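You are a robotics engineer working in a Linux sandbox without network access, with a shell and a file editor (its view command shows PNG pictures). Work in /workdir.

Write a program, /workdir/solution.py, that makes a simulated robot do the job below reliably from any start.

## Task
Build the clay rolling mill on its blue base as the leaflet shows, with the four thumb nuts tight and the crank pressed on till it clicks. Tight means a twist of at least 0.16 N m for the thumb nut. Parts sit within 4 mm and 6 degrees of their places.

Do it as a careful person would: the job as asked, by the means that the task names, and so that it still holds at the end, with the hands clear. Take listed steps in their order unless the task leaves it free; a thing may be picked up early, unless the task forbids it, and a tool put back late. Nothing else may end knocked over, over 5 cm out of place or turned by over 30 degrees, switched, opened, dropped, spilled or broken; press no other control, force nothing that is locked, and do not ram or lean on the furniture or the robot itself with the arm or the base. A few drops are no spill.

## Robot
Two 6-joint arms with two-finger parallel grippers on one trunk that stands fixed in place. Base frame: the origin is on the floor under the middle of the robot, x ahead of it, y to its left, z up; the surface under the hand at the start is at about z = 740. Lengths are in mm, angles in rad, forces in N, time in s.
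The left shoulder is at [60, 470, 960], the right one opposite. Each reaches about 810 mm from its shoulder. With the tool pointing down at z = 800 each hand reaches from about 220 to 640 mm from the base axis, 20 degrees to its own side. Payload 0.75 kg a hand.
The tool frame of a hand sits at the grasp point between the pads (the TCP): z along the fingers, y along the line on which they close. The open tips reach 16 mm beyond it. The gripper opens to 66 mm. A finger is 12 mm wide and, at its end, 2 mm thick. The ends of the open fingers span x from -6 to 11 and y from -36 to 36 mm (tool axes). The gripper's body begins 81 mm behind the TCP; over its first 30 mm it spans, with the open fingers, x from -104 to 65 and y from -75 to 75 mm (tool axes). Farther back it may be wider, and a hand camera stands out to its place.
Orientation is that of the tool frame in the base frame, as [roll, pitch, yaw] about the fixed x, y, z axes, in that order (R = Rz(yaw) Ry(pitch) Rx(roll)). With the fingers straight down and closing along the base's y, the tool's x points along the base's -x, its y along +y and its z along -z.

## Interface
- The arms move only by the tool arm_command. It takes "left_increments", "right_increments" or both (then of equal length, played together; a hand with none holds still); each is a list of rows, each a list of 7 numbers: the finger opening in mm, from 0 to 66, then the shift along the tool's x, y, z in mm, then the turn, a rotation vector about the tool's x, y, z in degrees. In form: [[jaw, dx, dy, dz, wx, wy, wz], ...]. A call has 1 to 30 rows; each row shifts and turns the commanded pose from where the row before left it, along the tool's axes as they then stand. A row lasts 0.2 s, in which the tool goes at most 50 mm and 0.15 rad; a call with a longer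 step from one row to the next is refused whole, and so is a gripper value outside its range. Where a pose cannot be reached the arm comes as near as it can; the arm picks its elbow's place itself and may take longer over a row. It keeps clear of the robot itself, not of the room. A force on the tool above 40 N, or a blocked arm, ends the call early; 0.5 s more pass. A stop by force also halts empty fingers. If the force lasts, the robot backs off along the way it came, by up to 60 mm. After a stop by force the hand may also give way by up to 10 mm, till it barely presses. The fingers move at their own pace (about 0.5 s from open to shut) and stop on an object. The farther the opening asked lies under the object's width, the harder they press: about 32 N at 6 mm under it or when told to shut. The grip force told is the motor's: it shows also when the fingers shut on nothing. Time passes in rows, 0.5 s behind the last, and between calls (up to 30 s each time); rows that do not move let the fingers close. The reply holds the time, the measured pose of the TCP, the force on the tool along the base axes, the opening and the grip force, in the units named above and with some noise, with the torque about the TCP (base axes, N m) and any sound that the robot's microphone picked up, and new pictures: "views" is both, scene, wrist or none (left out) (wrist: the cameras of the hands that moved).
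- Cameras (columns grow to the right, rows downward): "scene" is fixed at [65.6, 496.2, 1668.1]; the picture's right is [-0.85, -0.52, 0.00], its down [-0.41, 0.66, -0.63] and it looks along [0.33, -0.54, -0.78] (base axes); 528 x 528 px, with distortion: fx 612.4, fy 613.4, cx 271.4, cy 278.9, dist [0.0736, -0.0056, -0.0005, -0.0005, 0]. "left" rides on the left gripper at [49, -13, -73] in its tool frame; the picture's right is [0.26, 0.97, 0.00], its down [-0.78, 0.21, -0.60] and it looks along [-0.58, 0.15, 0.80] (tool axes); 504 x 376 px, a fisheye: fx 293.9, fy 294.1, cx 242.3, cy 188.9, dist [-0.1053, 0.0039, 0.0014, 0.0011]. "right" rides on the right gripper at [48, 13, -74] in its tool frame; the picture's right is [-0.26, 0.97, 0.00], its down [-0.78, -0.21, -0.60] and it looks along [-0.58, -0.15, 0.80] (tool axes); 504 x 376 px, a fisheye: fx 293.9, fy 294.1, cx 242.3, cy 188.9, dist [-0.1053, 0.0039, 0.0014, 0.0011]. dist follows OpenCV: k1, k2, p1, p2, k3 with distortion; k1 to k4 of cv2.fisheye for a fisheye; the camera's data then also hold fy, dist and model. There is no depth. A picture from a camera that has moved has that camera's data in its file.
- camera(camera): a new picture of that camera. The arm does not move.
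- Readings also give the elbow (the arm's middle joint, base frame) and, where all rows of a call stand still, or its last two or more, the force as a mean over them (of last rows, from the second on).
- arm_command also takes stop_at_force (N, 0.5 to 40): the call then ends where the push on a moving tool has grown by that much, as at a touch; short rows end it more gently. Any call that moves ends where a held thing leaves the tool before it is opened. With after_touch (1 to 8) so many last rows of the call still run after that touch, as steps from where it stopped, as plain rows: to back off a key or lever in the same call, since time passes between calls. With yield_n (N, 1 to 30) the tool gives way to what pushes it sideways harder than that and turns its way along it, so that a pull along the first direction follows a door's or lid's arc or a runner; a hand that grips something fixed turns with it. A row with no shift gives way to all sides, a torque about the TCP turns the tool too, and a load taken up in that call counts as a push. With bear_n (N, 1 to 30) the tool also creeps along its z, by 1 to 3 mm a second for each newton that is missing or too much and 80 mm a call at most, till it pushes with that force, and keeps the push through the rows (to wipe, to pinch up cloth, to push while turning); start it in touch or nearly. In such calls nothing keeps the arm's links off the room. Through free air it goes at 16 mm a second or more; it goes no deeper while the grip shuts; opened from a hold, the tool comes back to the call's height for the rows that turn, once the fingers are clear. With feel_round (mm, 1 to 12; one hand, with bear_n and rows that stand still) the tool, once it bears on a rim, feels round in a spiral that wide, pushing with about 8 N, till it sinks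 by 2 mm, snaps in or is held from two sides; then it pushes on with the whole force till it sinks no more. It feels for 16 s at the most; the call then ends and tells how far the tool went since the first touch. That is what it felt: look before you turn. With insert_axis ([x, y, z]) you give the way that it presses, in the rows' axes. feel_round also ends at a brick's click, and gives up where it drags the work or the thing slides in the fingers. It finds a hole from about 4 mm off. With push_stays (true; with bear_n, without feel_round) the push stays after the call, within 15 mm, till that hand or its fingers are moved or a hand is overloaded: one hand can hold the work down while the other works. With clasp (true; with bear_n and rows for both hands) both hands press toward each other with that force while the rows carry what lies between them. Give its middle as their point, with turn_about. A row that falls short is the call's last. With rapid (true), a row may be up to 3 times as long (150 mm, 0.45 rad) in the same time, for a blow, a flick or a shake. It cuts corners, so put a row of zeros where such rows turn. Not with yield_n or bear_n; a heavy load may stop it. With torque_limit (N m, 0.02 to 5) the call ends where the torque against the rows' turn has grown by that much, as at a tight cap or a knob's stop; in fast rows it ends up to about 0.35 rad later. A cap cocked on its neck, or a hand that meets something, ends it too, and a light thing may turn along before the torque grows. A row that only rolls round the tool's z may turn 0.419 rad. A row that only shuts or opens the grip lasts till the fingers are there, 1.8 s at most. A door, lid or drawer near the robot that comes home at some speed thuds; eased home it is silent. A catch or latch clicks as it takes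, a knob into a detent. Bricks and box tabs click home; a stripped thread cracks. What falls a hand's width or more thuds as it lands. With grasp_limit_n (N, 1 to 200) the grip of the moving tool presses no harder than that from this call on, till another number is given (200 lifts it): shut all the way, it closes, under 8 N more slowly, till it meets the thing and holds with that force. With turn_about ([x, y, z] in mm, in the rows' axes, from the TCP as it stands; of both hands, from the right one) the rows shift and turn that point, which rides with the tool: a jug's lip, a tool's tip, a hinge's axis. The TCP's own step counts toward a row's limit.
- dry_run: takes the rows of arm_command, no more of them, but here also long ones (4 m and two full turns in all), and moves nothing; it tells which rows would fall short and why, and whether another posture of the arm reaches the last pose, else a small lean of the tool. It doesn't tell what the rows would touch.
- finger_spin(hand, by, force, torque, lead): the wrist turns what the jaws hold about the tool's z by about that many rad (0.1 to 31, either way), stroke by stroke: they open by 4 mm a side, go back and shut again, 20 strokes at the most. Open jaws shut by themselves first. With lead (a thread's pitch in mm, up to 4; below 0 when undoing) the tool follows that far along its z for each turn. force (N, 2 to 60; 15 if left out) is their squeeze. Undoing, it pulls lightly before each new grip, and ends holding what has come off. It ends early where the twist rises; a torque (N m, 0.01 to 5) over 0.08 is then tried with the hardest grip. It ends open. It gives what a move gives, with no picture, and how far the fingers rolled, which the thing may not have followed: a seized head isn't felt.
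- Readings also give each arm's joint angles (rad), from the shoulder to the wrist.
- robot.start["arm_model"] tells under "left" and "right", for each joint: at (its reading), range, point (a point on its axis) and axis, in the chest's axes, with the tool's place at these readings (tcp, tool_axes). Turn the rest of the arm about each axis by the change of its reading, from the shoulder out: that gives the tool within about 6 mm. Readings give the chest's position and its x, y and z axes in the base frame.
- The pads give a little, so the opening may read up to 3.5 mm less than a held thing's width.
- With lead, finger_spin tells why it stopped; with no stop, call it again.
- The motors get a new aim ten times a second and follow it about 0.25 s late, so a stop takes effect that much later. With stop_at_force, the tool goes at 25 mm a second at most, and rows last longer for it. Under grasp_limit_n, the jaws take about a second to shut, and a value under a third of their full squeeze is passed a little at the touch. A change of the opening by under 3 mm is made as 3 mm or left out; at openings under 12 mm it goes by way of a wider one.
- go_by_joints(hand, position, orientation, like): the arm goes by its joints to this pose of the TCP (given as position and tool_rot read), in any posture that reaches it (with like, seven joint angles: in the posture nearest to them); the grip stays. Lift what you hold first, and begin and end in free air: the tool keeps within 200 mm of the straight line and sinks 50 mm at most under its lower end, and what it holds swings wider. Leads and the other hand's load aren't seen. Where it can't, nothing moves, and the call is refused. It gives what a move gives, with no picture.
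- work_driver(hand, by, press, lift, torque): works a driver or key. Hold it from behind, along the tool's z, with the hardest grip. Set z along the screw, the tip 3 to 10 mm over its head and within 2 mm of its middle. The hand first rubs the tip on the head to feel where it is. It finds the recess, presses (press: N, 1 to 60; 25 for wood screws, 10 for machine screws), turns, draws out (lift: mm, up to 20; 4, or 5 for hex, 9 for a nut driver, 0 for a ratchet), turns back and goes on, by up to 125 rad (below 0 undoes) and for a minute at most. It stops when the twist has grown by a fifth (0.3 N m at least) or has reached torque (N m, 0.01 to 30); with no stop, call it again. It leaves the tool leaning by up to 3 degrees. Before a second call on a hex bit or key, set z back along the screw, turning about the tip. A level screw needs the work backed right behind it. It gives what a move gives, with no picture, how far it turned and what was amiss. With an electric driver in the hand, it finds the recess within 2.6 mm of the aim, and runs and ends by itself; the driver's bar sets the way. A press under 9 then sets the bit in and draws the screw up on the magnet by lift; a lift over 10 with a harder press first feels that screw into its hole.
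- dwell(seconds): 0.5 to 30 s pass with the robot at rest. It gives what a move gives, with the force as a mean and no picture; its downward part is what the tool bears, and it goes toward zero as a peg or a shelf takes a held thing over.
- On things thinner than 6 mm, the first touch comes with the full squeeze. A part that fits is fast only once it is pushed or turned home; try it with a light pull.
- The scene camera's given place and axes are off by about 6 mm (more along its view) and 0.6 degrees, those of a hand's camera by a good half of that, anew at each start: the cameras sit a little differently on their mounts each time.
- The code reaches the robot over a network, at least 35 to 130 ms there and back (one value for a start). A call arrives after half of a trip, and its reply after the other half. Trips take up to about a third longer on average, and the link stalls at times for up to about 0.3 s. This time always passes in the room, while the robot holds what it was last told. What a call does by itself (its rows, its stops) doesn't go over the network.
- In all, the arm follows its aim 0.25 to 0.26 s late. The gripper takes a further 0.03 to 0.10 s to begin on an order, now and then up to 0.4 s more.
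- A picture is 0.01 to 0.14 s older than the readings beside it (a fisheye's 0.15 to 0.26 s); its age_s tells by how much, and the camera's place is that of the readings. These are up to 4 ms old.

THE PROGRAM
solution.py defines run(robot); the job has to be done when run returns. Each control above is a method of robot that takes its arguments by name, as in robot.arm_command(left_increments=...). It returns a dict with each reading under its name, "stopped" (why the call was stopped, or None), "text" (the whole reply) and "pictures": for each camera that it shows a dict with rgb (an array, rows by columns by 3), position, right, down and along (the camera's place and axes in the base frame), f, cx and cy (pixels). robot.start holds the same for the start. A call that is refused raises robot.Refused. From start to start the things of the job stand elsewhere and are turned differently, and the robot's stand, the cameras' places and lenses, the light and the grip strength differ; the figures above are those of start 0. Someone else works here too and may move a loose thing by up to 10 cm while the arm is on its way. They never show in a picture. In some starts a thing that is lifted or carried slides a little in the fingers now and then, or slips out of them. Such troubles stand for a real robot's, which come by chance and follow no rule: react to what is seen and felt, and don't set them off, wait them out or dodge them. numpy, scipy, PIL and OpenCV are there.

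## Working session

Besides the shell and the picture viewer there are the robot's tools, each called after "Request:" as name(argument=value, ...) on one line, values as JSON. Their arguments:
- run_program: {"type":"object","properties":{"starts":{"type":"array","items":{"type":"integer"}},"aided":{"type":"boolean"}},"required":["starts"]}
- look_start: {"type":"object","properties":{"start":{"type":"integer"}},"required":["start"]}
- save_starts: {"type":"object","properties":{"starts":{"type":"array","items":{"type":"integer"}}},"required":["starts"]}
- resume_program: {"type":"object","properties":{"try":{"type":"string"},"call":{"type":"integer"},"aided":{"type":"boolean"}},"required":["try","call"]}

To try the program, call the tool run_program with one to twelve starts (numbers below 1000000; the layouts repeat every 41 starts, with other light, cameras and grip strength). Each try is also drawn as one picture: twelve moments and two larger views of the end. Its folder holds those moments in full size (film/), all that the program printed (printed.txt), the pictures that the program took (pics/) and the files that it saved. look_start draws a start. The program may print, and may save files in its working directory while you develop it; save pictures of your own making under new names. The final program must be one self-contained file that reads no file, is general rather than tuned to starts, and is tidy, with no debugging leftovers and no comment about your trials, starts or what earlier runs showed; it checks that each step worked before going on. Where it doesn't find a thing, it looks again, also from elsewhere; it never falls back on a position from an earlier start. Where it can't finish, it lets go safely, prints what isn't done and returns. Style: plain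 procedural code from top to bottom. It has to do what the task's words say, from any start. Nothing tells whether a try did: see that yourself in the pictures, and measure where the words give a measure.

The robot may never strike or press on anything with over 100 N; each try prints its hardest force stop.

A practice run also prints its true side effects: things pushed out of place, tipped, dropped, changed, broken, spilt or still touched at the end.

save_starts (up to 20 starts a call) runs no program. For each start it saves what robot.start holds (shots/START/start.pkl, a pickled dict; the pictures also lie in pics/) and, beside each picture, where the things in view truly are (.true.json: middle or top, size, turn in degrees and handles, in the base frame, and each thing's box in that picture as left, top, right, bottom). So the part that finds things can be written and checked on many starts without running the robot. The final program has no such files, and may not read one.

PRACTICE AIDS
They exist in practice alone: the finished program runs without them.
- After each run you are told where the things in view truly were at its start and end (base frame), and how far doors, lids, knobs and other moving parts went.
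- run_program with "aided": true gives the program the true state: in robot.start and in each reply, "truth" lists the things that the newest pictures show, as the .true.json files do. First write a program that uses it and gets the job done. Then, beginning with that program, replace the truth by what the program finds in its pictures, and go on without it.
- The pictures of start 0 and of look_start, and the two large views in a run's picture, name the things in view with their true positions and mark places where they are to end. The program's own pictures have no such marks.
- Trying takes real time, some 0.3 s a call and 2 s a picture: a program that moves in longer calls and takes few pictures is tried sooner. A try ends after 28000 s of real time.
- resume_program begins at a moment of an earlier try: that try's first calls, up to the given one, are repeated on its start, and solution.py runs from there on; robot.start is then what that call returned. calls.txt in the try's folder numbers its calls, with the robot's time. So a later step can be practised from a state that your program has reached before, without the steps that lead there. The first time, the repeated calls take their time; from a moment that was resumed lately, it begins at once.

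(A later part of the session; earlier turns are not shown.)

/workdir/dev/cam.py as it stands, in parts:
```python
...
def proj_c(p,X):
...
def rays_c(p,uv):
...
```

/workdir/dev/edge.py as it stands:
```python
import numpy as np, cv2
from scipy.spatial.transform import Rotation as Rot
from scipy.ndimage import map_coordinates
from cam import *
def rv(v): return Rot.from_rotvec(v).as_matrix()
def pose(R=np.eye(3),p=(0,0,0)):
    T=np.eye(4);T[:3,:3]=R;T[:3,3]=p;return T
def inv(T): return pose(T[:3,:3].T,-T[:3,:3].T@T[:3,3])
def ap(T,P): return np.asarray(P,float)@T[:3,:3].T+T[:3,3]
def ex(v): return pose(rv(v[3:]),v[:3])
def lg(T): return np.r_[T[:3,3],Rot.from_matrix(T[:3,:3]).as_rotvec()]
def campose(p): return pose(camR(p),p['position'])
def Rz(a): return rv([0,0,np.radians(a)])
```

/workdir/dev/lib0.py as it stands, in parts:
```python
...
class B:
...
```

```bash
cd /workdir
ls runs/007_start4 | head; python3 - <<'E'
import pickle,cv2,numpy as np
L=pickle.load(open('/workdir/runs/007_start17/log.pkl','rb'))
idx=[i for i,r in enumerate(L) if 'pictures' in r and r['pictures']]
print(idx)
print(L[30].keys(), L[30]['text'][:200])
ims=[]
for i in (30,36,38):
    im=L[i]['pictures']['left']['rgb'][:,:,::-1]
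    im=(255*(im/255.)**0.55).astype(np.uint8)
    im=cv2.resize(im,None,fx=1.9,fy=1.9,interpolation=cv2.INTER_CUBIC)
    for x in range(0,504,50):
        cv2.putText(im,str(x),(int(x*1.9),12),0,.4,(0,0,255));
        for y in range(0,376,50): cv2.circle(im,(int((x+.5)*1.9),int((y+.5)*1.9)),2,(0,255,255),-1)
    for y in range(0,376,50): cv2.putText(im,str(y),(0,int(y*1.9)+4),0,.4,(0,0,255))
    ims.append(im)
im=L[74]['pictures']['right']['rgb'][:,::-1,::-1];im=(255*(im/255.)**0.55).astype(np.uint8);ims.append(cv2.resize(im,None,fx=1.9,fy=1.9,interpolation=cv2.INTER_CUBIC))
cv2.imwrite('/workdir/pics/m.png',np.vstack([np.hstack(ims[:2]),np.hstack(ims[2:])]))
E
```

```text
calls.txt
film
film.png
log.pkl
pics
printed.txt
solution.py
[0, 2, 3, 4, 5, 6, 7, 8, 9, 10, 11, 12, 13, 14, 15, 16, 17, 18, 19, 20, 21, 22, 23, 24, 25, 26, 27, 30, 32, 34, 36, 38, 40, 42, 44, 46, 47, 48, 49, 50, 51, 52, 53, 54, 55, 56, 57, 58, 59, 60, 61, 62, 63, 64, 65, 66, 67, 68, 69, 70, 71, 74, 76, 78, 80, 82, 84, 86, 88]
dict_keys(['stopped', 'text', 'taken', 'truth', 'pictures']) taken
```

View /workdir/pics/m.png

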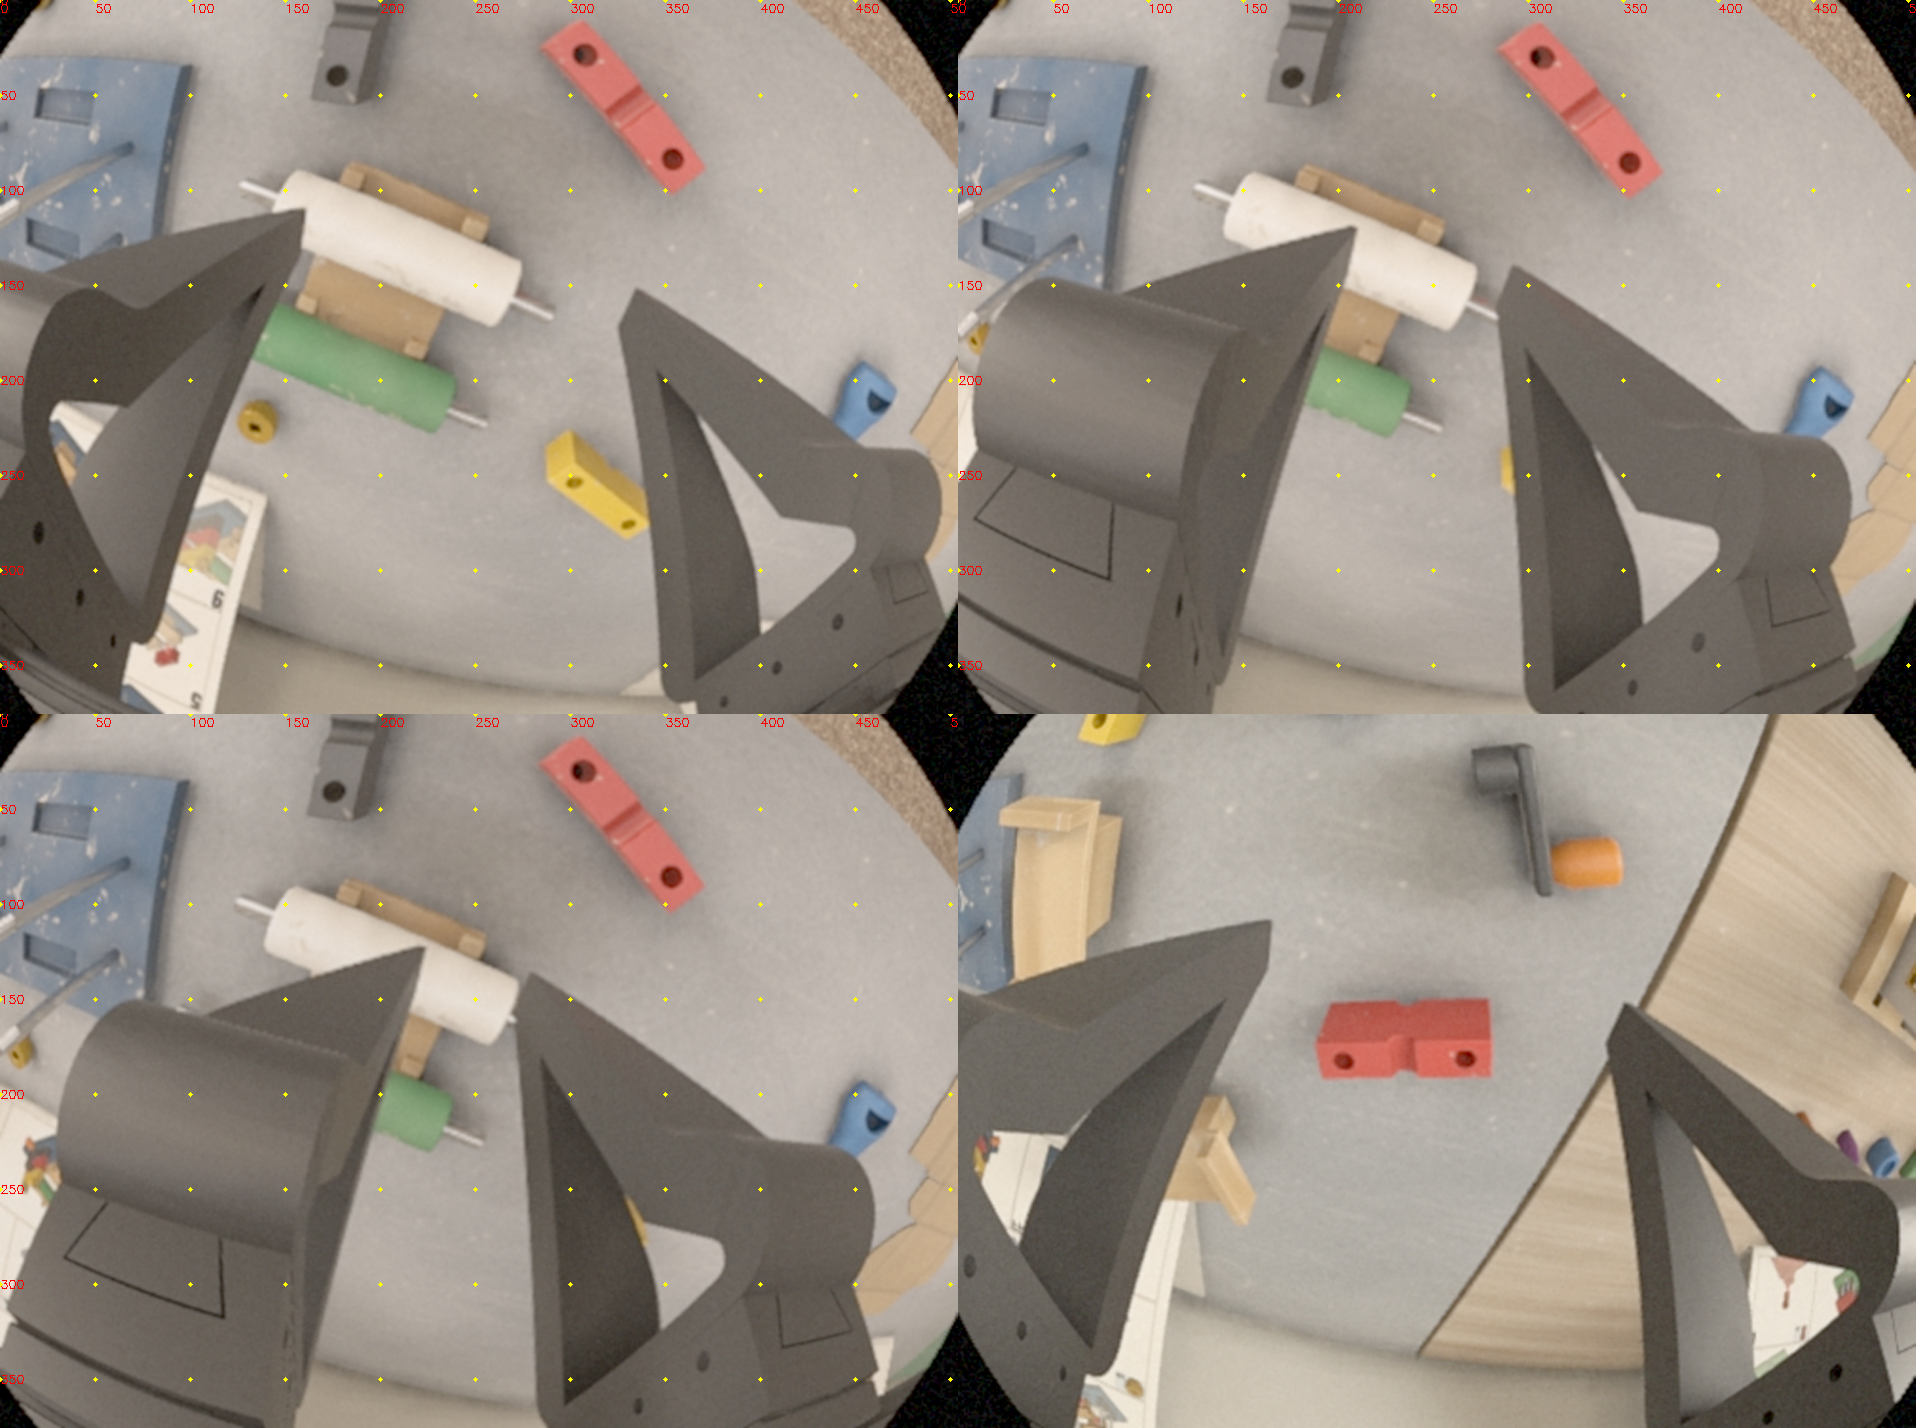

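```bash
cd /workdir; python3 - <<'E'
import sys; sys.path.insert(0,'/workdir/dev')
from edge import *
import pickle
L=pickle.load(open('/workdir/runs/007_start17/log.pkl','rb'))
p=L[30]['pictures']['left']; r=L[29]
Tt=pose(Rot.from_euler('xyz',r['left_tool_rot']).as_matrix(),r['left_position'])
M=inv(Tt)@campose(p); print(M.round(3))
def tr(obs):
    A=np.zeros((3,3));b=np.zeros(3)
    for sg,g,uv in obs:
        d=M[:3,:3]@rays_c(p,uv)[0]; o=M[:3,3]-[0,sg*g/2,0]
        d=d*[1,sg,1];o=o*[1,sg,1]
        Q=np.eye(3)-np.outer(d,d);A+=Q;b+=Q@o
    return np.linalg.solve(A,b).round(1)
print('tip1',tr([(1,66,(335,152)),(1,30,(292,140)),(1,20,(279,137)),(-1,66,(160,110)),(-1,30,(209,119)),(-1,20,(224,123))]))
print('tip2',tr([(1,66,(325,172)),(1,30,(284,162)),(1,20,(272,159)),(-1,66,(160,130))]))
print('root',tr([(1,66,(350,362)),(1,30,(299,365)),(1,20,(284,365)),(-1,66,(84,326)),(-1,30,(143,345))]))
print('win apex',tr([(1,66,(345,194)),(1,30,(298,183)),(1,20,(285,180)),(-1,66,(141,147))]))
print('win root',tr([(1,66,(366,357)),(1,30,(314,362)),(1,20,(298,364))]))
print('win kink',tr([(1,66,(410,271)),(1,30,(358,268)),(1,20,(341,268)),(-1,66,(68,213))]))
print('bump/inner junction',tr([(1,66,(461,297)),(1,30,(413,300)),(1,20,(393,304)),(-1,30,(116,273)),(-1,20,(155,285))]))
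print('bump/outer junction',tr([(1,66,(487,294)),(1,30,(460,298)),(1,20,(447,301)),(-1,30,(10,238)),(-1,20,(33,243))]))
print('screw',tr([(1,66,(441,327)),(1,30,(390,338)),(1,20,(370,341)),(-1,66,(20,280))]))
print('bump outer top',tr([(1,66,(476,238)),(1,30,(445,231)),(1,20,(435,229)),(-1,30,(44,147)),(-1,20,(72,151))]))
print('bump inner top',tr([(-1,66,(48,152)),(-1,30,(148,173)),(-1,20,(184,181))]))
E
```

```text
[[ 2.5600e-01 -7.7600e-01 -5.7700e-01  4.8242e+01]
 [ 9.6700e-01  2.0500e-01  1.5300e-01 -1.2374e+01]
 [-1.0000e-03 -5.9700e-01  8.0300e-01 -7.3632e+01]
 [ 0.0000e+00  0.0000e+00  0.0000e+00  1.0000e+00]]
tip1 [10.9 -1.7 10.9]
tip2 [ 3.9 -2.6  8.5]
root [-16.4   3.3 -51.7]
win apex [ 6.6 -1.  -7. ]
win root [-18.9  10.2 -50.6]
win kink [ 14.1   2.7 -43.2]
bump/inner junction [ 22.7   4.7 -57.2]
bump/outer junction [ 21.8  21.1 -57. ]
screw [ 16.7   3.2 -60. ]
bump outer top [ 25.1  22.8 -41.2]
bump inner top [ 24.3   4.3 -41.4]
```

```bash
cd /workdir; cat >> dev/edge.py <<'E'
X,Y,Z=np.eye(3)
def box(x,y,z): return ('box',np.array([x[0],y[0],z[0]],float),np.array([x[1],y[1],z[1]],float))
def rod(a,b,r): return ('rod',np.array(a,float),np.array(b,float),r)
def ring(c,n,r): return ('ring',np.array(c,float),np.array(n,float),r)
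def line(a,b): return ('line',np.array(a,float),np.array(b,float))
def perp(n):
    u=np.cross(n,X if abs(n[0])<.8 else Y);u/=np.linalg.norm(u);return u,np.cross(n,u)
def run_of(a,b,step):
    n=max(2,int(round(np.linalg.norm(b-a)/step)));t=(np.arange(n)+.5)/n
    return a+t[:,None]*(b-a),np.tile((b-a)/np.linalg.norm(b-a),(n,1))
def outline(shape,eye,step=3.):
    P=[];Tn=[];I=[]
    def add(k,p,t): P.append(p);Tn.append(t);I.append(np.full(len(p),k))
    for k,s in enumerate(shape):
        if s[0]=='line': add(k,*run_of(s[1],s[2],step))
        elif s[0]=='box':
            c=np.array([s[1],s[2]])
            for ax in range(3):
                i,j=(ax+1)%3,(ax+2)%3
                for u in (0,1):
                    for v in (0,1):
                        a=c[0].copy();a[i]=c[u,i];a[j]=c[v,j];b=a.copy();b[ax]=c[1,ax]
                        add(k,*run_of(a,b,step))
        else:
            if s[0]=='ring': cs=[s[1]];n=s[2]
            else:
                cs=[s[1],s[2]];n=(s[2]-s[1])/np.linalg.norm(s[2]-s[1])
                e=eye-s[1];e=e-n*(e@n);d=np.linalg.norm(e);e/=d
                if d>s[3]*1.05:
                    for sg in (-1,1):
                        o=s[3]*(e*s[3]/d+sg*np.cross(n,e)*np.sqrt(1-(s[3]/d)**2))
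                        add(k,*run_of(s[1]+o,s[2]+o,step))
            u,v=perp(n);m=max(12,int(6.28*s[3]/step));a=np.arange(m)[:,None]*2*np.pi/m
            for c in cs: add(k,c+s[3]*(np.cos(a)*u+np.sin(a)*v),np.cos(a)*v-np.sin(a)*u)
    return np.vstack(P),np.vstack(Tn),np.concatenate(I)
def hidden(shape,eye,P,shrink=.15):
    d=P-eye;d[np.abs(d)<1e-9]=1e-9;h=np.zeros(len(P),bool)
    for s in shape:
        if s[0]=='box':
            t0=(s[1]+shrink-eye)/d;t1=(s[2]-shrink-eye)/d
            lo=np.minimum(t0,t1).max(1);hi=np.maximum(t0,t1).min(1)
        elif s[0]=='rod':
            L=np.linalg.norm(s[2]-s[1]);n=(s[2]-s[1])/L;e=eye-s[1];en=e@n;dn=d@n+1e-9
            ep=e-en*n;dp=d-dn[:,None]*n;a=(dp*dp).sum(1)+1e-9;b=dp@ep;q=b*b-a*(ep@ep-(s[3]-shrink)**2)
            w=np.sqrt(np.maximum(q,0));t0=(shrink-en)/dn;t1=(L-shrink-en)/dn
            lo=np.maximum((-b-w)/a,np.minimum(t0,t1));hi=np.where(q>0,np.minimum((-b+w)/a,np.maximum(t0,t1)),-1)
        else: continue
        h|=(lo<hi)&(lo<1)&(hi>0)
    return h
def prep(p):
    im=cv2.GaussianBlur(p['rgb'].astype(np.float32),(0,0),.7)
    g=np.sqrt(im+8)*16
    p['e']=np.dstack([g.mean(2),1.3*(g[...,0]-g[...,1]),1.1*(g[...,2]-.5*(g[...,0]+g[...,1]))])
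    H,W=im.shape[:2];v,u=np.mgrid[:H,:W]
    p['free']=(u>2)&(v>2)&(u<W-3)&(v<H-3)
    if p['model']=='fisheye': p['free']&=np.hypot(u-p['cx'],v-p['cy'])<262
    return p
def pick(img,uv): return cv2.remap(img,uv[...,0].astype(np.float32),uv[...,1].astype(np.float32),cv2.INTER_LINEAR,borderMode=cv2.BORDER_REPLICATE)
def isfree(p,uv):
    H,W=p['free'].shape
    return p['free'][np.clip(np.round(uv[:,1]).astype(int),0,H-1),np.clip(np.round(uv[:,0]).astype(int),0,W-1)]
def find_edges(p,uv,nrm,reach):
    st=.5 if reach<8 else 1.
    s=np.arange(-reach-2*st,reach+2.01*st,st);tg=nrm[:,::-1]*[1,-1]
    prof=sum(pick(p['e'],uv[:,None]+s[None,:,None]*nrm[:,None]+k*tg[:,None]) for k in (-1.5,0,1.5))/3
    g=np.linalg.norm(prof[:,2:]-prof[:,:-2],axis=2)/(2*st);s=s[1:-1]
    pk=(g[:,1:-1]>=g[:,2:])&(g[:,1:-1]>=g[:,:-2])
    sc=np.sqrt(g[:,1:-1])*pk*np.exp(-.5*(s[1:-1]/(.8*reach))**2)
    i=sc.argmax(1)+1;k=np.arange(len(uv));a,b,c=g[k,i-1],g[k,i],g[k,i+1]
    off=s[i]+st*np.clip(.5*(a-c)/np.minimum(a-2*b+c,-1e-6),-.5,.5)
    return off,np.clip((b-1.2)/4,0,1)*(sc.max(1)>0)
def visible_edges(p,shape,T,others=(),step=3.):
    """T: thing -> camera"""
    eye=inv(T)[:3,3];P,Tn,I=outline(shape,eye,step);C=ap(T,P)
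    uv=proj_c(p,C);ok=(C[:,2]>10)&isfree(p,uv)&~hidden(shape,eye,P)
    for sh,To in others:
        Ti=inv(To);ok&=~hidden(sh,Ti[:3,3],ap(Ti,C))
    t=proj_c(p,ap(T,P+.2*Tn))-uv;t/=np.linalg.norm(t,axis=1)[:,None]+1e-12
    return P,uv,t[:,::-1]*[1,-1],ok,I
def draw(p,items,sc=2,im=None):
    if im is None: im=cv2.resize((255*(p['rgb'][:,:,::-1]/255.)**.75).astype(np.uint8),None,fx=sc,fy=sc,interpolation=cv2.INTER_CUBIC)
    for k,(sh,T) in enumerate(items):
        P,uv,n,ok,I=visible_edges(p,sh,T,items[:k]+items[k+1:])
        for q in uv[ok]: cv2.circle(im,tuple(np.round(((q+.5)*sc-.5)*4).astype(int)),3,(255,0,255),-1,cv2.LINE_AA,2)
    return im
E
cat > dev/models.py <<'E'
from edge import *
DIM=dict(hb=14,sx=27,sy=63,sr=4,st=108,px=44,pw=10.5,pl=29,hr=5,gr=5.5,bw=10,bl=39,
 rr=16,rl=52,jr=4.5,rz=22,fw=10,fl=28,fh=48,ft=56,fr=45,nr=13,nh=18,nb=4,
 ca=48,cr=10,ch=18,ct=8,cw=8,kr=11,cz=11,cb=5)
def shapes(d):
    g=type('o',(),d);S={}
    b=[box((-75,75),(-90,90),(0,g.hb))]
    for a in(-1,1):
        for c in (-1,1): b.append(rod((a*g.sx,c*g.sy,g.hb),(a*g.sx,c*g.sy,122),g.sr))
    for a in (-1,1):
        q=[(a*g.px+u*g.pw,v*g.pl,g.hb) for u,v in((-1,-1),(1,-1),(1,1),(-1,1))]
        b+=[line(q[i],q[i-1]) for i in range(4)]
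    S['rolling mill base']=b
    for n,h in(('bearing block',30),('spacer block',37),('cap block',30)):
        S[n]=[box((-g.bl,g.bl),(-g.bw,g.bw),(0,h))]+[ring((a*g.sx,0,h),Z,g.hr) for a in(-1,1)]
    S['idle roller']=[rod((0,-g.rl,0),(0,g.rl,0),g.rr),rod((0,-78,0),(0,78,0),g.jr)]
    S['drive roller']=[rod((0,-g.rl,0),(0,g.rl,0),g.rr),rod((0,-98,0),(0,78,0),g.jr)]
    S['feed board']=[box((-g.fl,g.fl),(-g.fw,g.fw),(0,g.fh)),box((-52,52),(-26,26),(g.fh,g.ft)),box((-52,-g.fr),(-26,26),(g.ft,70)),box((g.fr,52),(-26,26),(g.ft,70))]
    S['thumb nut']=[rod((0,0,0),(0,0,g.nh),g.nr),ring((0,0,g.nh),Z,g.nb)]
    return S
def truth_pose(t):
    n=t['name'];c=np.array(t['centre']);y=t['yaw']
    if 'roller' in n:
        R=Rz(y+180)
        return pose(R,c+(R@[0,10,0] if 'drive' in n else 0))
    c[2]=740
    return pose(Rz(y+90 if 'block' in n or 'base' in n else y),c)
def truths(start):
    import json
    T={}
    for c in ['scene','left','right']:
        for t in json.load(open(f'/workdir/shots/{start}/pics/000_{c}.true.json'))['things']: T[(t['name'],tuple(t['centre']))]=t
    return list(T.values())
def toolpose(r,h): return pose(Rot.from_euler('xyz',r[h+'_tool_rot']).as_matrix(),r[h+'_position'])
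E
cat > dev/fing.py <<'E'
from models import *
import pickle
from scipy.optimize import least_squares
from scipy.sparse import lil_matrix
# groups: one camera of one start; several openings
G=[]
for s in range(40):
    d=pickle.load(open(f'/workdir/shots/{s}/start.pkl','rb'))
    for h in ('left','right'):
        p=prep(d['pictures'][h]);G.append(dict(h=h,s=s,M=inv(toolpose(d,h))@campose(p),pics=[(p,d[h+'_finger_gap'])]))
for s in (4,8,17):
    L=pickle.load(open(f'/workdir/runs/007_start{s}/log.pkl','rb'))
    for h,i0 in(('left',30),('right',74)):
        g=[g for g in G if g['h']==h and g['s']==s][0]
        for i in range(i0,i0+12,2): g['pics'].append((prep(L[i]['pictures'][h]),L[i-1][h+'_finger_gap']))
def lines(f):
    t1=np.array([f[0],0,f[1]]);t2=np.array([f[2],0,f[3]]);ro=np.array([f[4],f[5],-52]);t3=np.array([f[6],f[7],f[1]]);ou=np.array([f[8],f[9],-30])
    mix=lambda a,b,u,v,n:a+np.linspace(u,v,n)[:,None]*(b-a)
    return [mix(t2,ro,.04,.9,24),mix(t1,t2,.2,.8,6),mix(t3,ou,.05,.8,20)]
def pts(f,gap):
    P=[];Tn=[]
    for sg in(-1,1):
        for l in lines(f):
            q=(l+[0,gap/2+f[10],0])*[1,sg,1];P.append(q);Tn.append(np.tile((q[-1]-q[0])/np.linalg.norm(q[-1]-q[0]),(len(q),1)))
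    return np.vstack(P),np.vstack(Tn)
f=np.array([10,14,3,12,-17,0,10,2,14,18,0.]);E=np.zeros((len(G),6))
for it,reach in enumerate([16,14,10,8,6,4,3,2,2]):
    obs=[]
    for k,g in enumerate(G):
        T=inv(g['M']@ex(E[k]))
        for p,gap in g['pics']:
            P,Tn=pts(f,gap);uv=proj_c(p,ap(T,P));t=proj_c(p,ap(T,P+.2*Tn))-uv;t/=np.linalg.norm(t,axis=1)[:,None];n=t[:,::-1]*[1,-1]
            off,w=find_edges(p,uv,n,reach);w=w*isfree(p,uv)
            if gap<45: w[6+24:50]*=(np.arange(20)<10);w[24:30]=0
            obs.append((k,p,gap,uv+off[:,None]*n,n,w))
    def res(f,E,k0=None):
        return np.concatenate([w*((proj_c(p,ap(inv(G[k]['M']@ex(E[k])),pts(f,gap)[0]))-q)*n).sum(1) for k,p,gap,q,n,w in obs if k0 is None or k==k0])
    for sub in range(2):
        r=res(f,E);W=1/(1+(r/(reach/4))**2);J=np.zeros((len(r),11+6*len(G)));own=np.concatenate([np.full(100,o[0]) for o in obs])
        for j in range(11): J[:,j]=(res(f+np.eye(11)[j]*1e-3,E)-r)/1e-3
        for j in range(6): J[np.arange(len(r)),11+6*own+j]=(res(f,E+np.eye(6)[j]*1e-5)-r)/1e-5
        pr=np.r_[np.full(10,1/100.),1/4.,np.tile([1/4,1/4,1/9,*[1/.004**2]*3],len(G))]
        A=J.T@(W[:,None]*J)+np.diag(pr);x0=np.r_[np.zeros(10),f[10],E.ravel()]
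        dx=-np.linalg.solve(A,J.T@(W*r)+pr*x0);f+=dx[:11];E+=dx[11:].reshape(-1,6)
    print(reach,f.round(2),np.median(np.abs(r[r!=0])).round(3))
for h in('left','right'):
    e=E[[g['h']==h for g in G]]*[1,1,1,57.3,57.3,57.3];print(h,e.mean(0).round(2),e.std(0).round(2))
    m=np.array([lg(inv(G[0 if h=='left' else 1]['M'])@g['M']) for g in G if g['h']==h])*[1,1,1,57.3,57.3,57.3];print('  given sd',m.std(0).round(2),'total sd',(m+e).std(0).round(2))
pickle.dump((f,{(g['s'],g['h']):g['M']@ex(e) for g,e in zip(G,E)}),open('/workdir/dev/fing.pkl','wb'))
ims=[]
for k,j in((8,0),(9,0),(34,4),(35,5)):
    p,gap=G[k]['pics'][j];im=draw(p,[],1.5)
    for q in proj_c(p,ap(inv(G[k]['M']@ex(E[k])),pts(f,gap)[0])): cv2.circle(im,tuple(np.round(((q+.5)*1.5-.5)*4).astype(int)),4,(255,0,255),-1,cv2.LINE_AA,2)
    ims.append(im[120:])
cv2.imwrite('/workdir/pics/m.png',np.vstack([np.hstack(ims[:2]),np.hstack(ims[2:])]))
E
cd dev; time python3 fing.py
```

```text
16 [ -4.21  20.25  -3.06  22.85 -27.9    4.42   7.04   3.23  14.34  23.08
   0.42] 1.966
14 [ -5.72   8.57  -2.24  17.71 -27.32   6.52   8.87   6.48  17.92  19.73
   0.34] 0.439
10 [ -9.93  -8.35  -2.48  14.23 -26.26   6.35  13.37  11.18  17.91  19.4
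   0.45] 0.178
8 [-16.03 -30.77  -4.6    9.15 -26.26   5.78  17.81  20.02  17.84  19.59
   1.02] 0.153
6 [-13.48 -28.23  -6.75   2.69 -26.36   5.3   17.5   19.49  17.44  20.35
   1.61] 0.157
4 [-13.03 -21.07  -9.6   -5.3  -26.37   4.52  17.37  15.58  17.51  19.88
   2.38] 0.133
3 [-14.26 -23.78 -11.53 -10.55 -26.29   4.    16.09  18.59  17.7   18.26
   2.91] 0.197
2 [-16.53 -32.14 -13.07 -15.11 -26.39   3.65  18.3   17.04  17.8   18.42
   3.28] 0.132
2 [-17.2  -31.32 -14.9  -20.14 -26.38   3.13  18.54  17.41  17.71  18.1
   3.79] 0.137
left [-0.15  0.1  -0.57 -0.    0.02  0.03] [1.97 1.71 3.28 0.05 0.07 0.1 ]
  given sd [0.31 0.6  0.38 0.07 0.06 0.05] total sd [2.   1.9  3.3  0.08 0.08 0.09]
right [ 0.41 -0.21  0.37  0.01  0.04  0.02] [1.61 1.8  3.16 0.04 0.12 0.09]
  given sd [0.65 0.5  0.35 0.05 0.06 0.06] total sd [1.51 1.71 3.19 0.06 0.11 0.11]
real	0m11.439s
user	0m12.864s
sys	0m1.127s
```

View /workdir/pics/m.png

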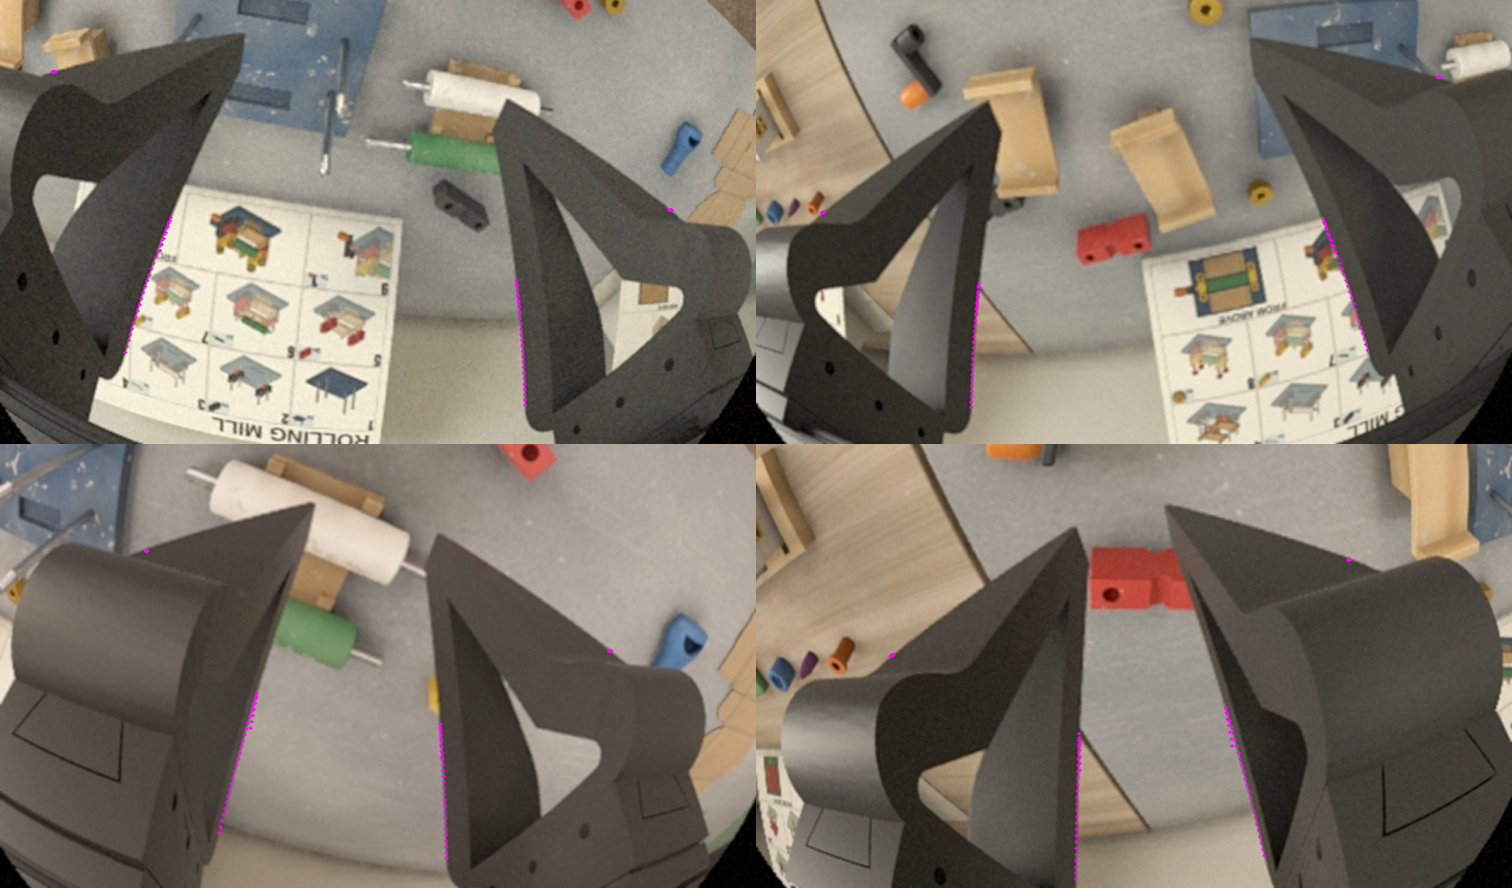

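```bash
cd /workdir/dev; python3 - <<'E'
s=open('fing.py').read()
a=s.index('def lines(f):');b=s.index('def pts')
s=s[:a]+'''def lines(f):
    return [np.linspace([f[0],f[1],8],[f[2],f[3],-46],24),np.linspace([7.5,f[10],f[4]],[3,f[10],f[5]],6),np.linspace([f[6],f[7],10],[f[8],f[9],-20],20)]
'''+s[b:]
s=s.replace('gap/2+f[10]','gap/2').replace("f=np.array([10,14,3,12,-17,0,10,2,14,18,0.])","f=np.array([-2,1.5,-24,5,15,15,9,4,16,16,0.])")
s=s.replace("if gap<45: w[6+24:50]*=(np.arange(20)<10);w[24:30]=0","if gap<45: w[6+24:50]*=(np.arange(20)<13);w[24:30]=0\n            if g['h']=='right' and gap<45: w=np.r_[find_edges(p,uv,n,reach)[1][:50],w[50:74],np.zeros(6),w[80:]*(np.arange(20)<13)]")
s=s.replace("[16,14,10,8,6,4,3,2,2]","[16,14,14,10,8,6,4,3,2,2,2]")
open('fing.py','w').write(s)
E
python3 fing.py | tail -8
```

```text
2 [ -4.19   0.9  -23.84   6.36  16.9   16.93  10.     5.08  16.02  18.05
   0.08] 0.101
2 [ -4.18   0.9  -23.84   6.36  16.89  16.92  10.     5.06  16.02  18.03
   0.08] 0.101
left [-0.07  0.1  -0.73 -0.    0.09  0.  ] [1.9  2.35 3.47 0.11 0.12 0.22]
  given sd [0.31 0.6  0.38 0.07 0.06 0.05] total sd [1.93 2.25 3.49 0.09 0.12 0.21]
right [ 0.24 -0.16  0.59 -0.01 -0.01  0.11] [1.63 2.66 3.44 0.11 0.14 0.2 ]
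  given sd [0.65 0.5  0.35 0.05 0.06 0.06] total sd [1.56 2.51 3.41 0.1  0.12 0.21]
```

View /workdir/pics/m.png

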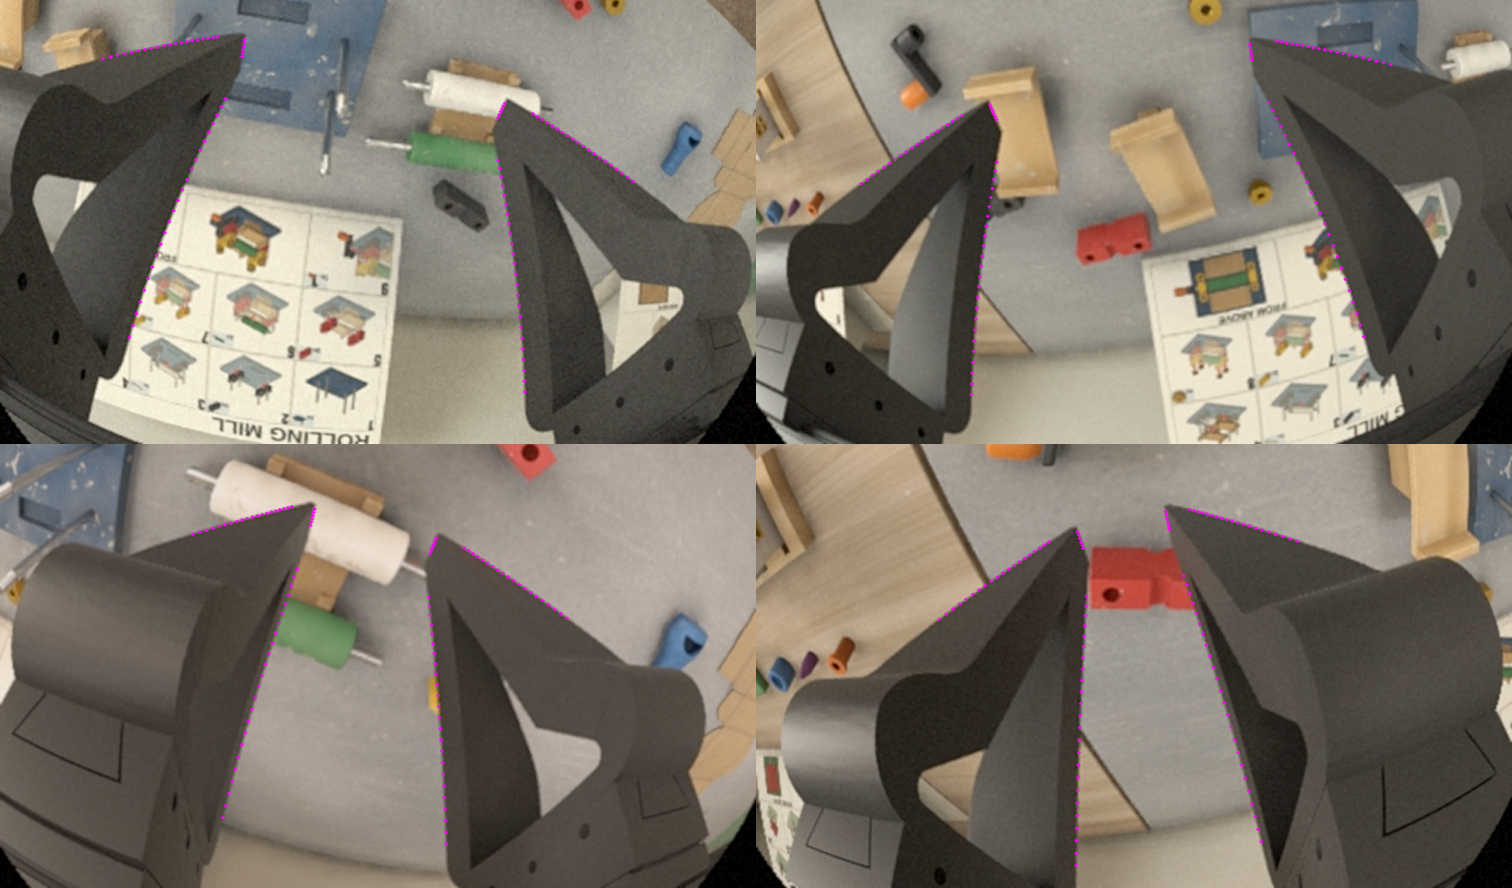

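```bash
cd /workdir/dev
cat >> edge.py <<'E'
FINGER=[[(9.5,-.5,17.5),(-2,-.5,17.5),(9.5,2.5,17.5),(-28,6,-56),(-28,24,-56),(19,0,-38),(20.5,26,-38)],
        [(x,y,z) for y in (3.5,25.5) for x,z in ((19,-36),(24.5,-39.5),(27,-46),(26.5,-53),(24,-58),(23,-75),(-28,-75),(-28,-55))]]
def mask_fingers(p,M,gap):
    m=np.zeros(p['free'].shape,np.uint8);Mi=inv(M)
    for sg in(-1,1):
        for pts in FINGER:
            q=(np.array(pts,float)+[0,gap/2,0])*[1,sg,1]
            for i in range(len(q)):
                for j in range(i):
                    for k in range(j):
                        tri=np.vstack([np.linspace(q[a],q[b],6) for a,b in((i,j),(j,k),(k,i))])
                        cv2.fillPoly(m,[np.round(proj_c(p,ap(Mi,tri))).astype(np.int32)],1)
    p['free']&=cv2.dilate(m,np.ones((5,5),np.uint8))==0
    return p
def classes(p,grey=None):
    im=cv2.GaussianBlur(p['rgb'].astype(np.float32),(0,0),1.)+4
    if grey is None:
        px=im[p['free']];s=px.max(1)/px.min(1);m=(s<1.3)&(px[:,1]>50);grey=np.median(px[m],0)
    l=np.log(im/grey);u=l[...,0]-l[...,1];v=l[...,2]-l[...,1];b=l[...,1]
    p['u'],p['v'],p['b']=u,v,b
    return {'rolling mill base':(u<-.12)&(v>.1),'spacer block':(u>.7)&(v>-.4),'cap block':(v<-.6)&(u<.45),'thumb nut':(v<-.6)&(u<.45),
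      'drive roller':(u<-.2)&(v<-.15),'feed board':(u>.1)&(u<.35)&(v<-.22)&(v>-.6),'bearing block':(b<-.5)&(abs(u)<.1)&(abs(v)<.12),'idle roller':(b>.25)&(abs(u)<.1)&(abs(v)<.15)}
E
cat > calib.py <<'E'
from models import *
import pickle,sys
from scipy.optimize import minimize
f,MT=pickle.load(open('fing.pkl','rb'))
S=shapes(DIM);V=[]
def inner(n):
    return np.vstack([np.linspace(s[1],s[2],5)[1:-1] if s[0]=='rod' else [s[1]+(s[2]-s[1])*[a,b,1] for a in(.15,.5,.85) for b in(.15,.5,.85)] for s in S[n][:(2 if n=='feed board' else 1)]])
for st in (4,8,17):
    L=pickle.load(open(f'/workdir/runs/007_start{st}/log.pkl','rb'))
    things=[(t['name'],truth_pose(t)) for t in truths(st) if t['name'] in S]
    for i,r in enumerate(L):
        if i==0 or 'clock' not in r or not r.get('pictures'): continue
        for h,p in r['pictures'].items():
            M=MT[(st,h)];prep(p);mask_fingers(p,M,66);C=classes(p)
            C={k:cv2.GaussianBlur((m&p['free']).astype(np.float32),(0,0),3) for k,m in C.items()}
            Tc=toolpose(r,h)@M
            pts=[(n,ap(T,inner(n))) for n,T in things]
            def score(e):
                Ti=inv(toolpose(r,h)@ex(np.r_[0,0,0,e])@M);s=0
                for n,P in pts:
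                    c=ap(Ti,P);uv=proj_c(p,c);s+=(pick(C[n],uv[None])[0]*isfree(p,uv)).mean()
                return -s
            g=np.radians(np.arange(-6,6.1,1.5))
            e=min(([a,b,c] for a in g for b in g for c in g[1:-1:2]),key=score)
            e=minimize(score,e,method='Nelder-Mead',options=dict(initial_simplex=np.array(e)+np.vstack([np.zeros(3),np.eye(3)*.015]),xatol=1e-3)).x
            for k in 'uvb': p.pop(k)
            V.append(dict(st=st,h=h,i=i,p=p,r={k:v for k,v in r.items() if k not in('pictures','truth','text')},M=M,Tc=toolpose(r,h)@ex(np.r_[0,0,0,e])@M,things=things))
    print(st,len(V),flush=True)
pickle.dump(V,open('views.pkl','wb'))
ims=[]
for v in V[::27]:
    im=draw(v['p'],[(S[n],inv(v['Tc'])@T) for n,T in v['things']],1.25);m=cv2.resize(v['p']['free'].astype(np.uint8),im.shape[1::-1]);im[m==0,1]//=2;ims.append(im)
cv2.imwrite('/workdir/pics/m.png',np.vstack([np.hstack(ims[:3]),np.hstack(ims[3:6])]))
E
time python3 calib.py
```

```text
4 52
8 104
17 156
real	1m4.198s
user	1m2.302s
sys	0m1.631s
```

View /workdir/pics/m.png

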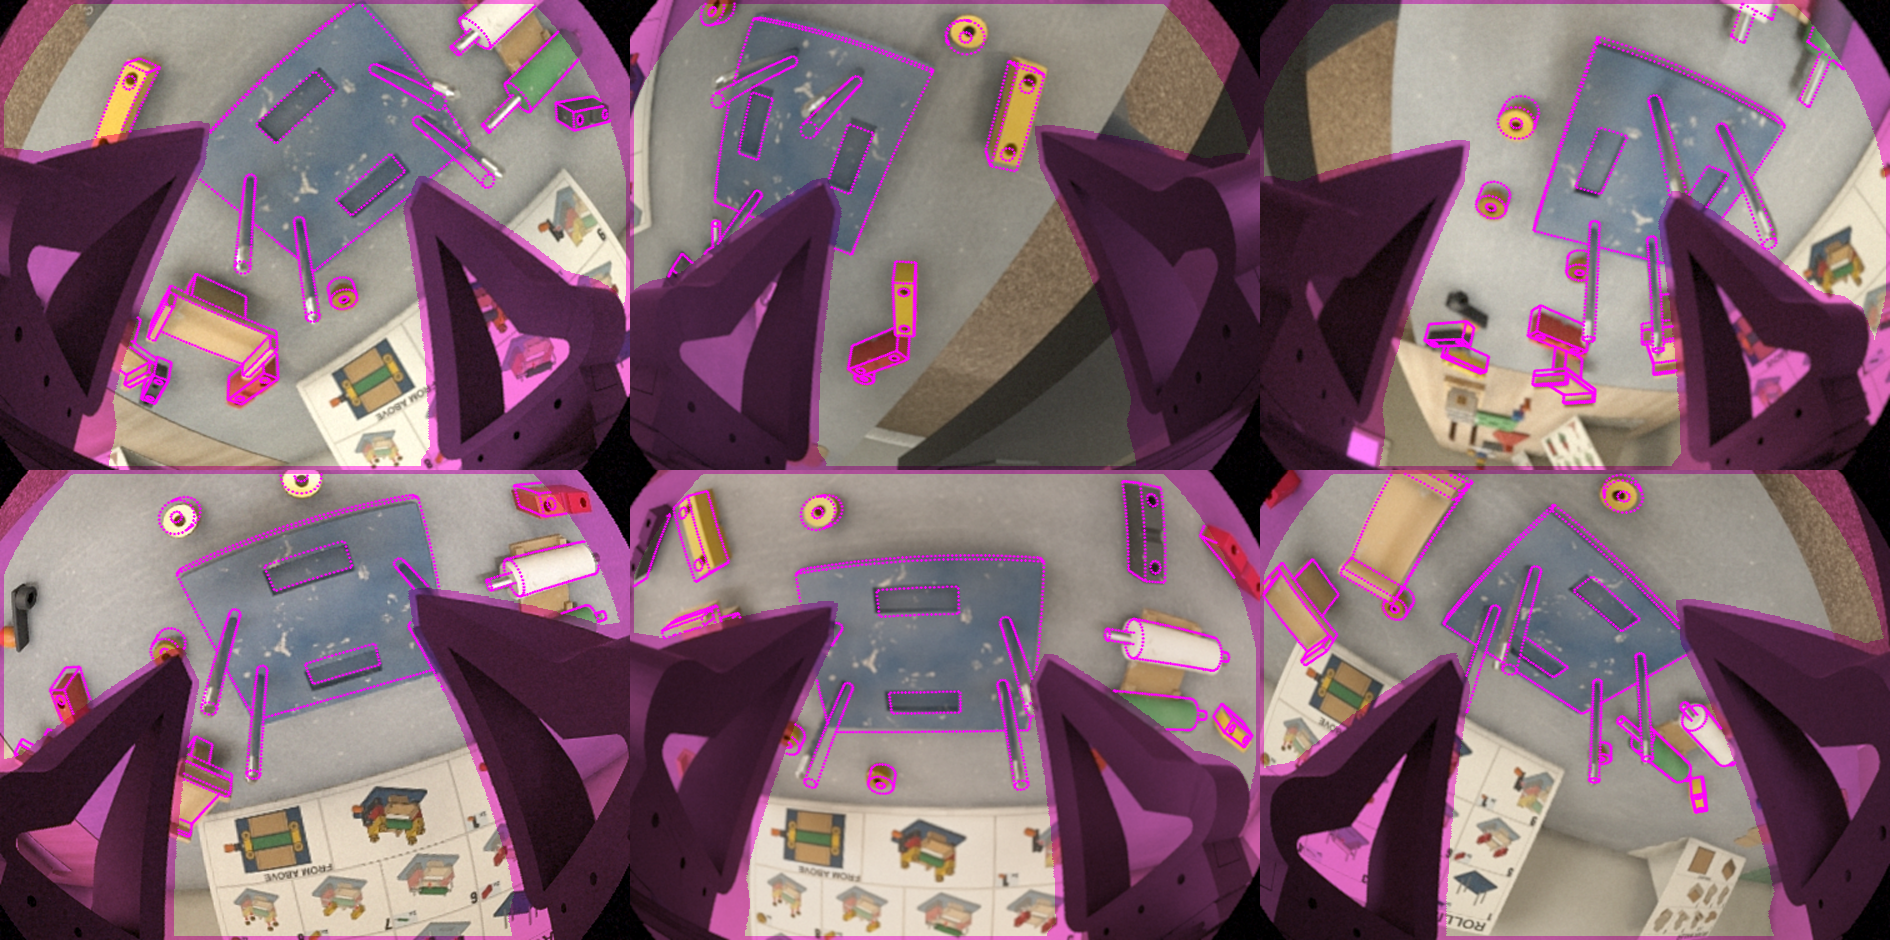

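```bash
cd /workdir/dev; cat > calib2.py <<'E'
from models import *
import pickle,sys
V=pickle.load(open('views.pkl','rb'))
dim=dict(DIM);ST=4.013
keys=['hb','sx','sy','sr','px','pw','pl','hr','bw','bl','rr','rl','jr','fw','fl','fh','ft','fr','nr','nh','nb']
TH={v['st']:v['things'] for v in V}
for v in V: v['things']=TH[v['st']]
def jac(p,T,P,n):
    C=ap(T,P);u0=proj_c(p,C);G=np.stack([((proj_c(p,C+1e-3*e)-u0)*n).sum(1)/1e-3 for e in np.eye(3)],1)
    return G,C
for it,reach in enumerate([7,5,4,3,2.5,2,2]):
    S=shapes(dim);SS={k:shapes({**dim,k:dim[k]+1e-4}) for k in keys}
    nk=len(keys);off={st:nk+48*j for j,st in enumerate(TH)};N=nk+48*3;A=np.zeros((N,N));b=np.zeros(N);med=[]
    for v in V:
        p=v['p'];items=[(S[n],inv(v['Tc'])@T) for n,T in v['things']];ob=[]
        for k,(n,T) in enumerate(v['things']):
            sh,Tk=items[k];c=Tk[:3,3]
            if c[2]<20 or np.hypot(c[0],c[1])>1.5*c[2] or np.linalg.norm(c)>420: continue
            near=[o for j,o in enumerate(items) if j!=k and np.linalg.norm(o[1][:3,3]-c)<260]
            P,uv,nr,ok,I=visible_edges(p,sh,Tk,near,ST)
            if ok.sum()<8: continue
            o,w=find_edges(p,uv[ok],nr[ok],reach)
            G,C=jac(p,Tk,P[ok],nr[ok]);Go=G@Tk[:3,:3]
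            Jg=np.zeros((ok.sum(),N))
            if it>=2:
                for j,key in enumerate(keys):
                    if all(all(np.array_equal(x,y) for x,y in zip(s1[1:],s2[1:])) for s1,s2 in zip(sh,SS[key][n])): continue
                    P2=outline(SS[key][n],inv(Tk)[:3,3],ST)[0]
                    if len(P2)==len(P): Jg[:,j]=((P2-P)[ok]*Go).sum(1)/1e-4
                if 'base' not in n:
                    j=off[v['st']]+3*k;Jg[:,j:j+2]=Go[:,:2];Jg[:,j+2]=np.cross(P[ok],Go)[:,2]
            ob.append((o,w,np.c_[G,np.cross(C,G)],Jg))
        o,w,Jc,Jg=[np.concatenate(x) for x in zip(*ob)];e=np.zeros(6)
        for sub in range(6):
            r=o-Jc@e;W=w/(1+(r/(reach/4))**2)**2;H=Jc.T@(W[:,None]*Jc)+np.diag([.01]*3+[100]*3);e=e+np.linalg.solve(H,Jc.T@(W*r))
        r=o-Jc@e;B=Jc.T@(W[:,None]*Jg);A+=Jg.T@(W[:,None]*Jg)-B.T@np.linalg.solve(H,B);b+=Jg.T@(W*r)
        v['Tc']=v['Tc']@inv(ex(e));v['cov']=np.linalg.inv(H);v['med']=np.median(abs(r[w>.5]));v['n']=W.sum();med.append(v['med'])
    d=np.linalg.solve(A+np.diag([1]*nk+[10,10,1e4]*48),b)
    for j,k in enumerate(keys): dim[k]+=d[j]
    for st in TH:
        for k in range(len(TH[st])):
            j=off[st]+3*k;TH[st][k]=(TH[st][k][0],TH[st][k][1]@ex(np.r_[d[j:j+2],0,0,0,d[j+2]]))
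    print(reach,np.median(med).round(3),np.max(med).round(2),flush=True)
print({k:round(float(dim[k]),2) for k in keys})
pickle.dump(V,open('views2.pkl','wb'))
S=shapes(dim);ims=[]
for v in [V[i] for i in (0,20,44,108)]:
    ims.append(draw(v['p'],[(S[n],inv(v['Tc'])@T) for n,T in v['things']],1.9)[:560])
cv2.imwrite('/workdir/pics/m.png',np.vstack([np.hstack(ims[:2]),np.hstack(ims[2:])]))
E
export OMP_NUM_THREADS=1; time python3 calib2.py
```

```text
7 1.006 3.44
5 0.801 1.93
4 0.72 1.54
3 0.527 1.42
2.5 0.451 1.14
2 0.402 0.83
2 0.385 0.87
{'hb': 14.22, 'sx': 27.08, 'sy': 64.44, 'sr': 3.64, 'px': 45.05, 'pw': 10.62, 'pl': 30.31, 'hr': 4.2, 'bw': 9.89, 'bl': 38.69, 'rr': 16.1, 'rl': 53.36, 'jr': 3.92, 'fw': 9.47, 'fl': 29.42, 'fh': 48.67, 'ft': 54.43, 'fr': 44.41, 'nr': 12.33, 'nh': 16.9, 'nb': 3.57}
real	0m34.047s
user	0m32.547s
sys	0m1.401s
```

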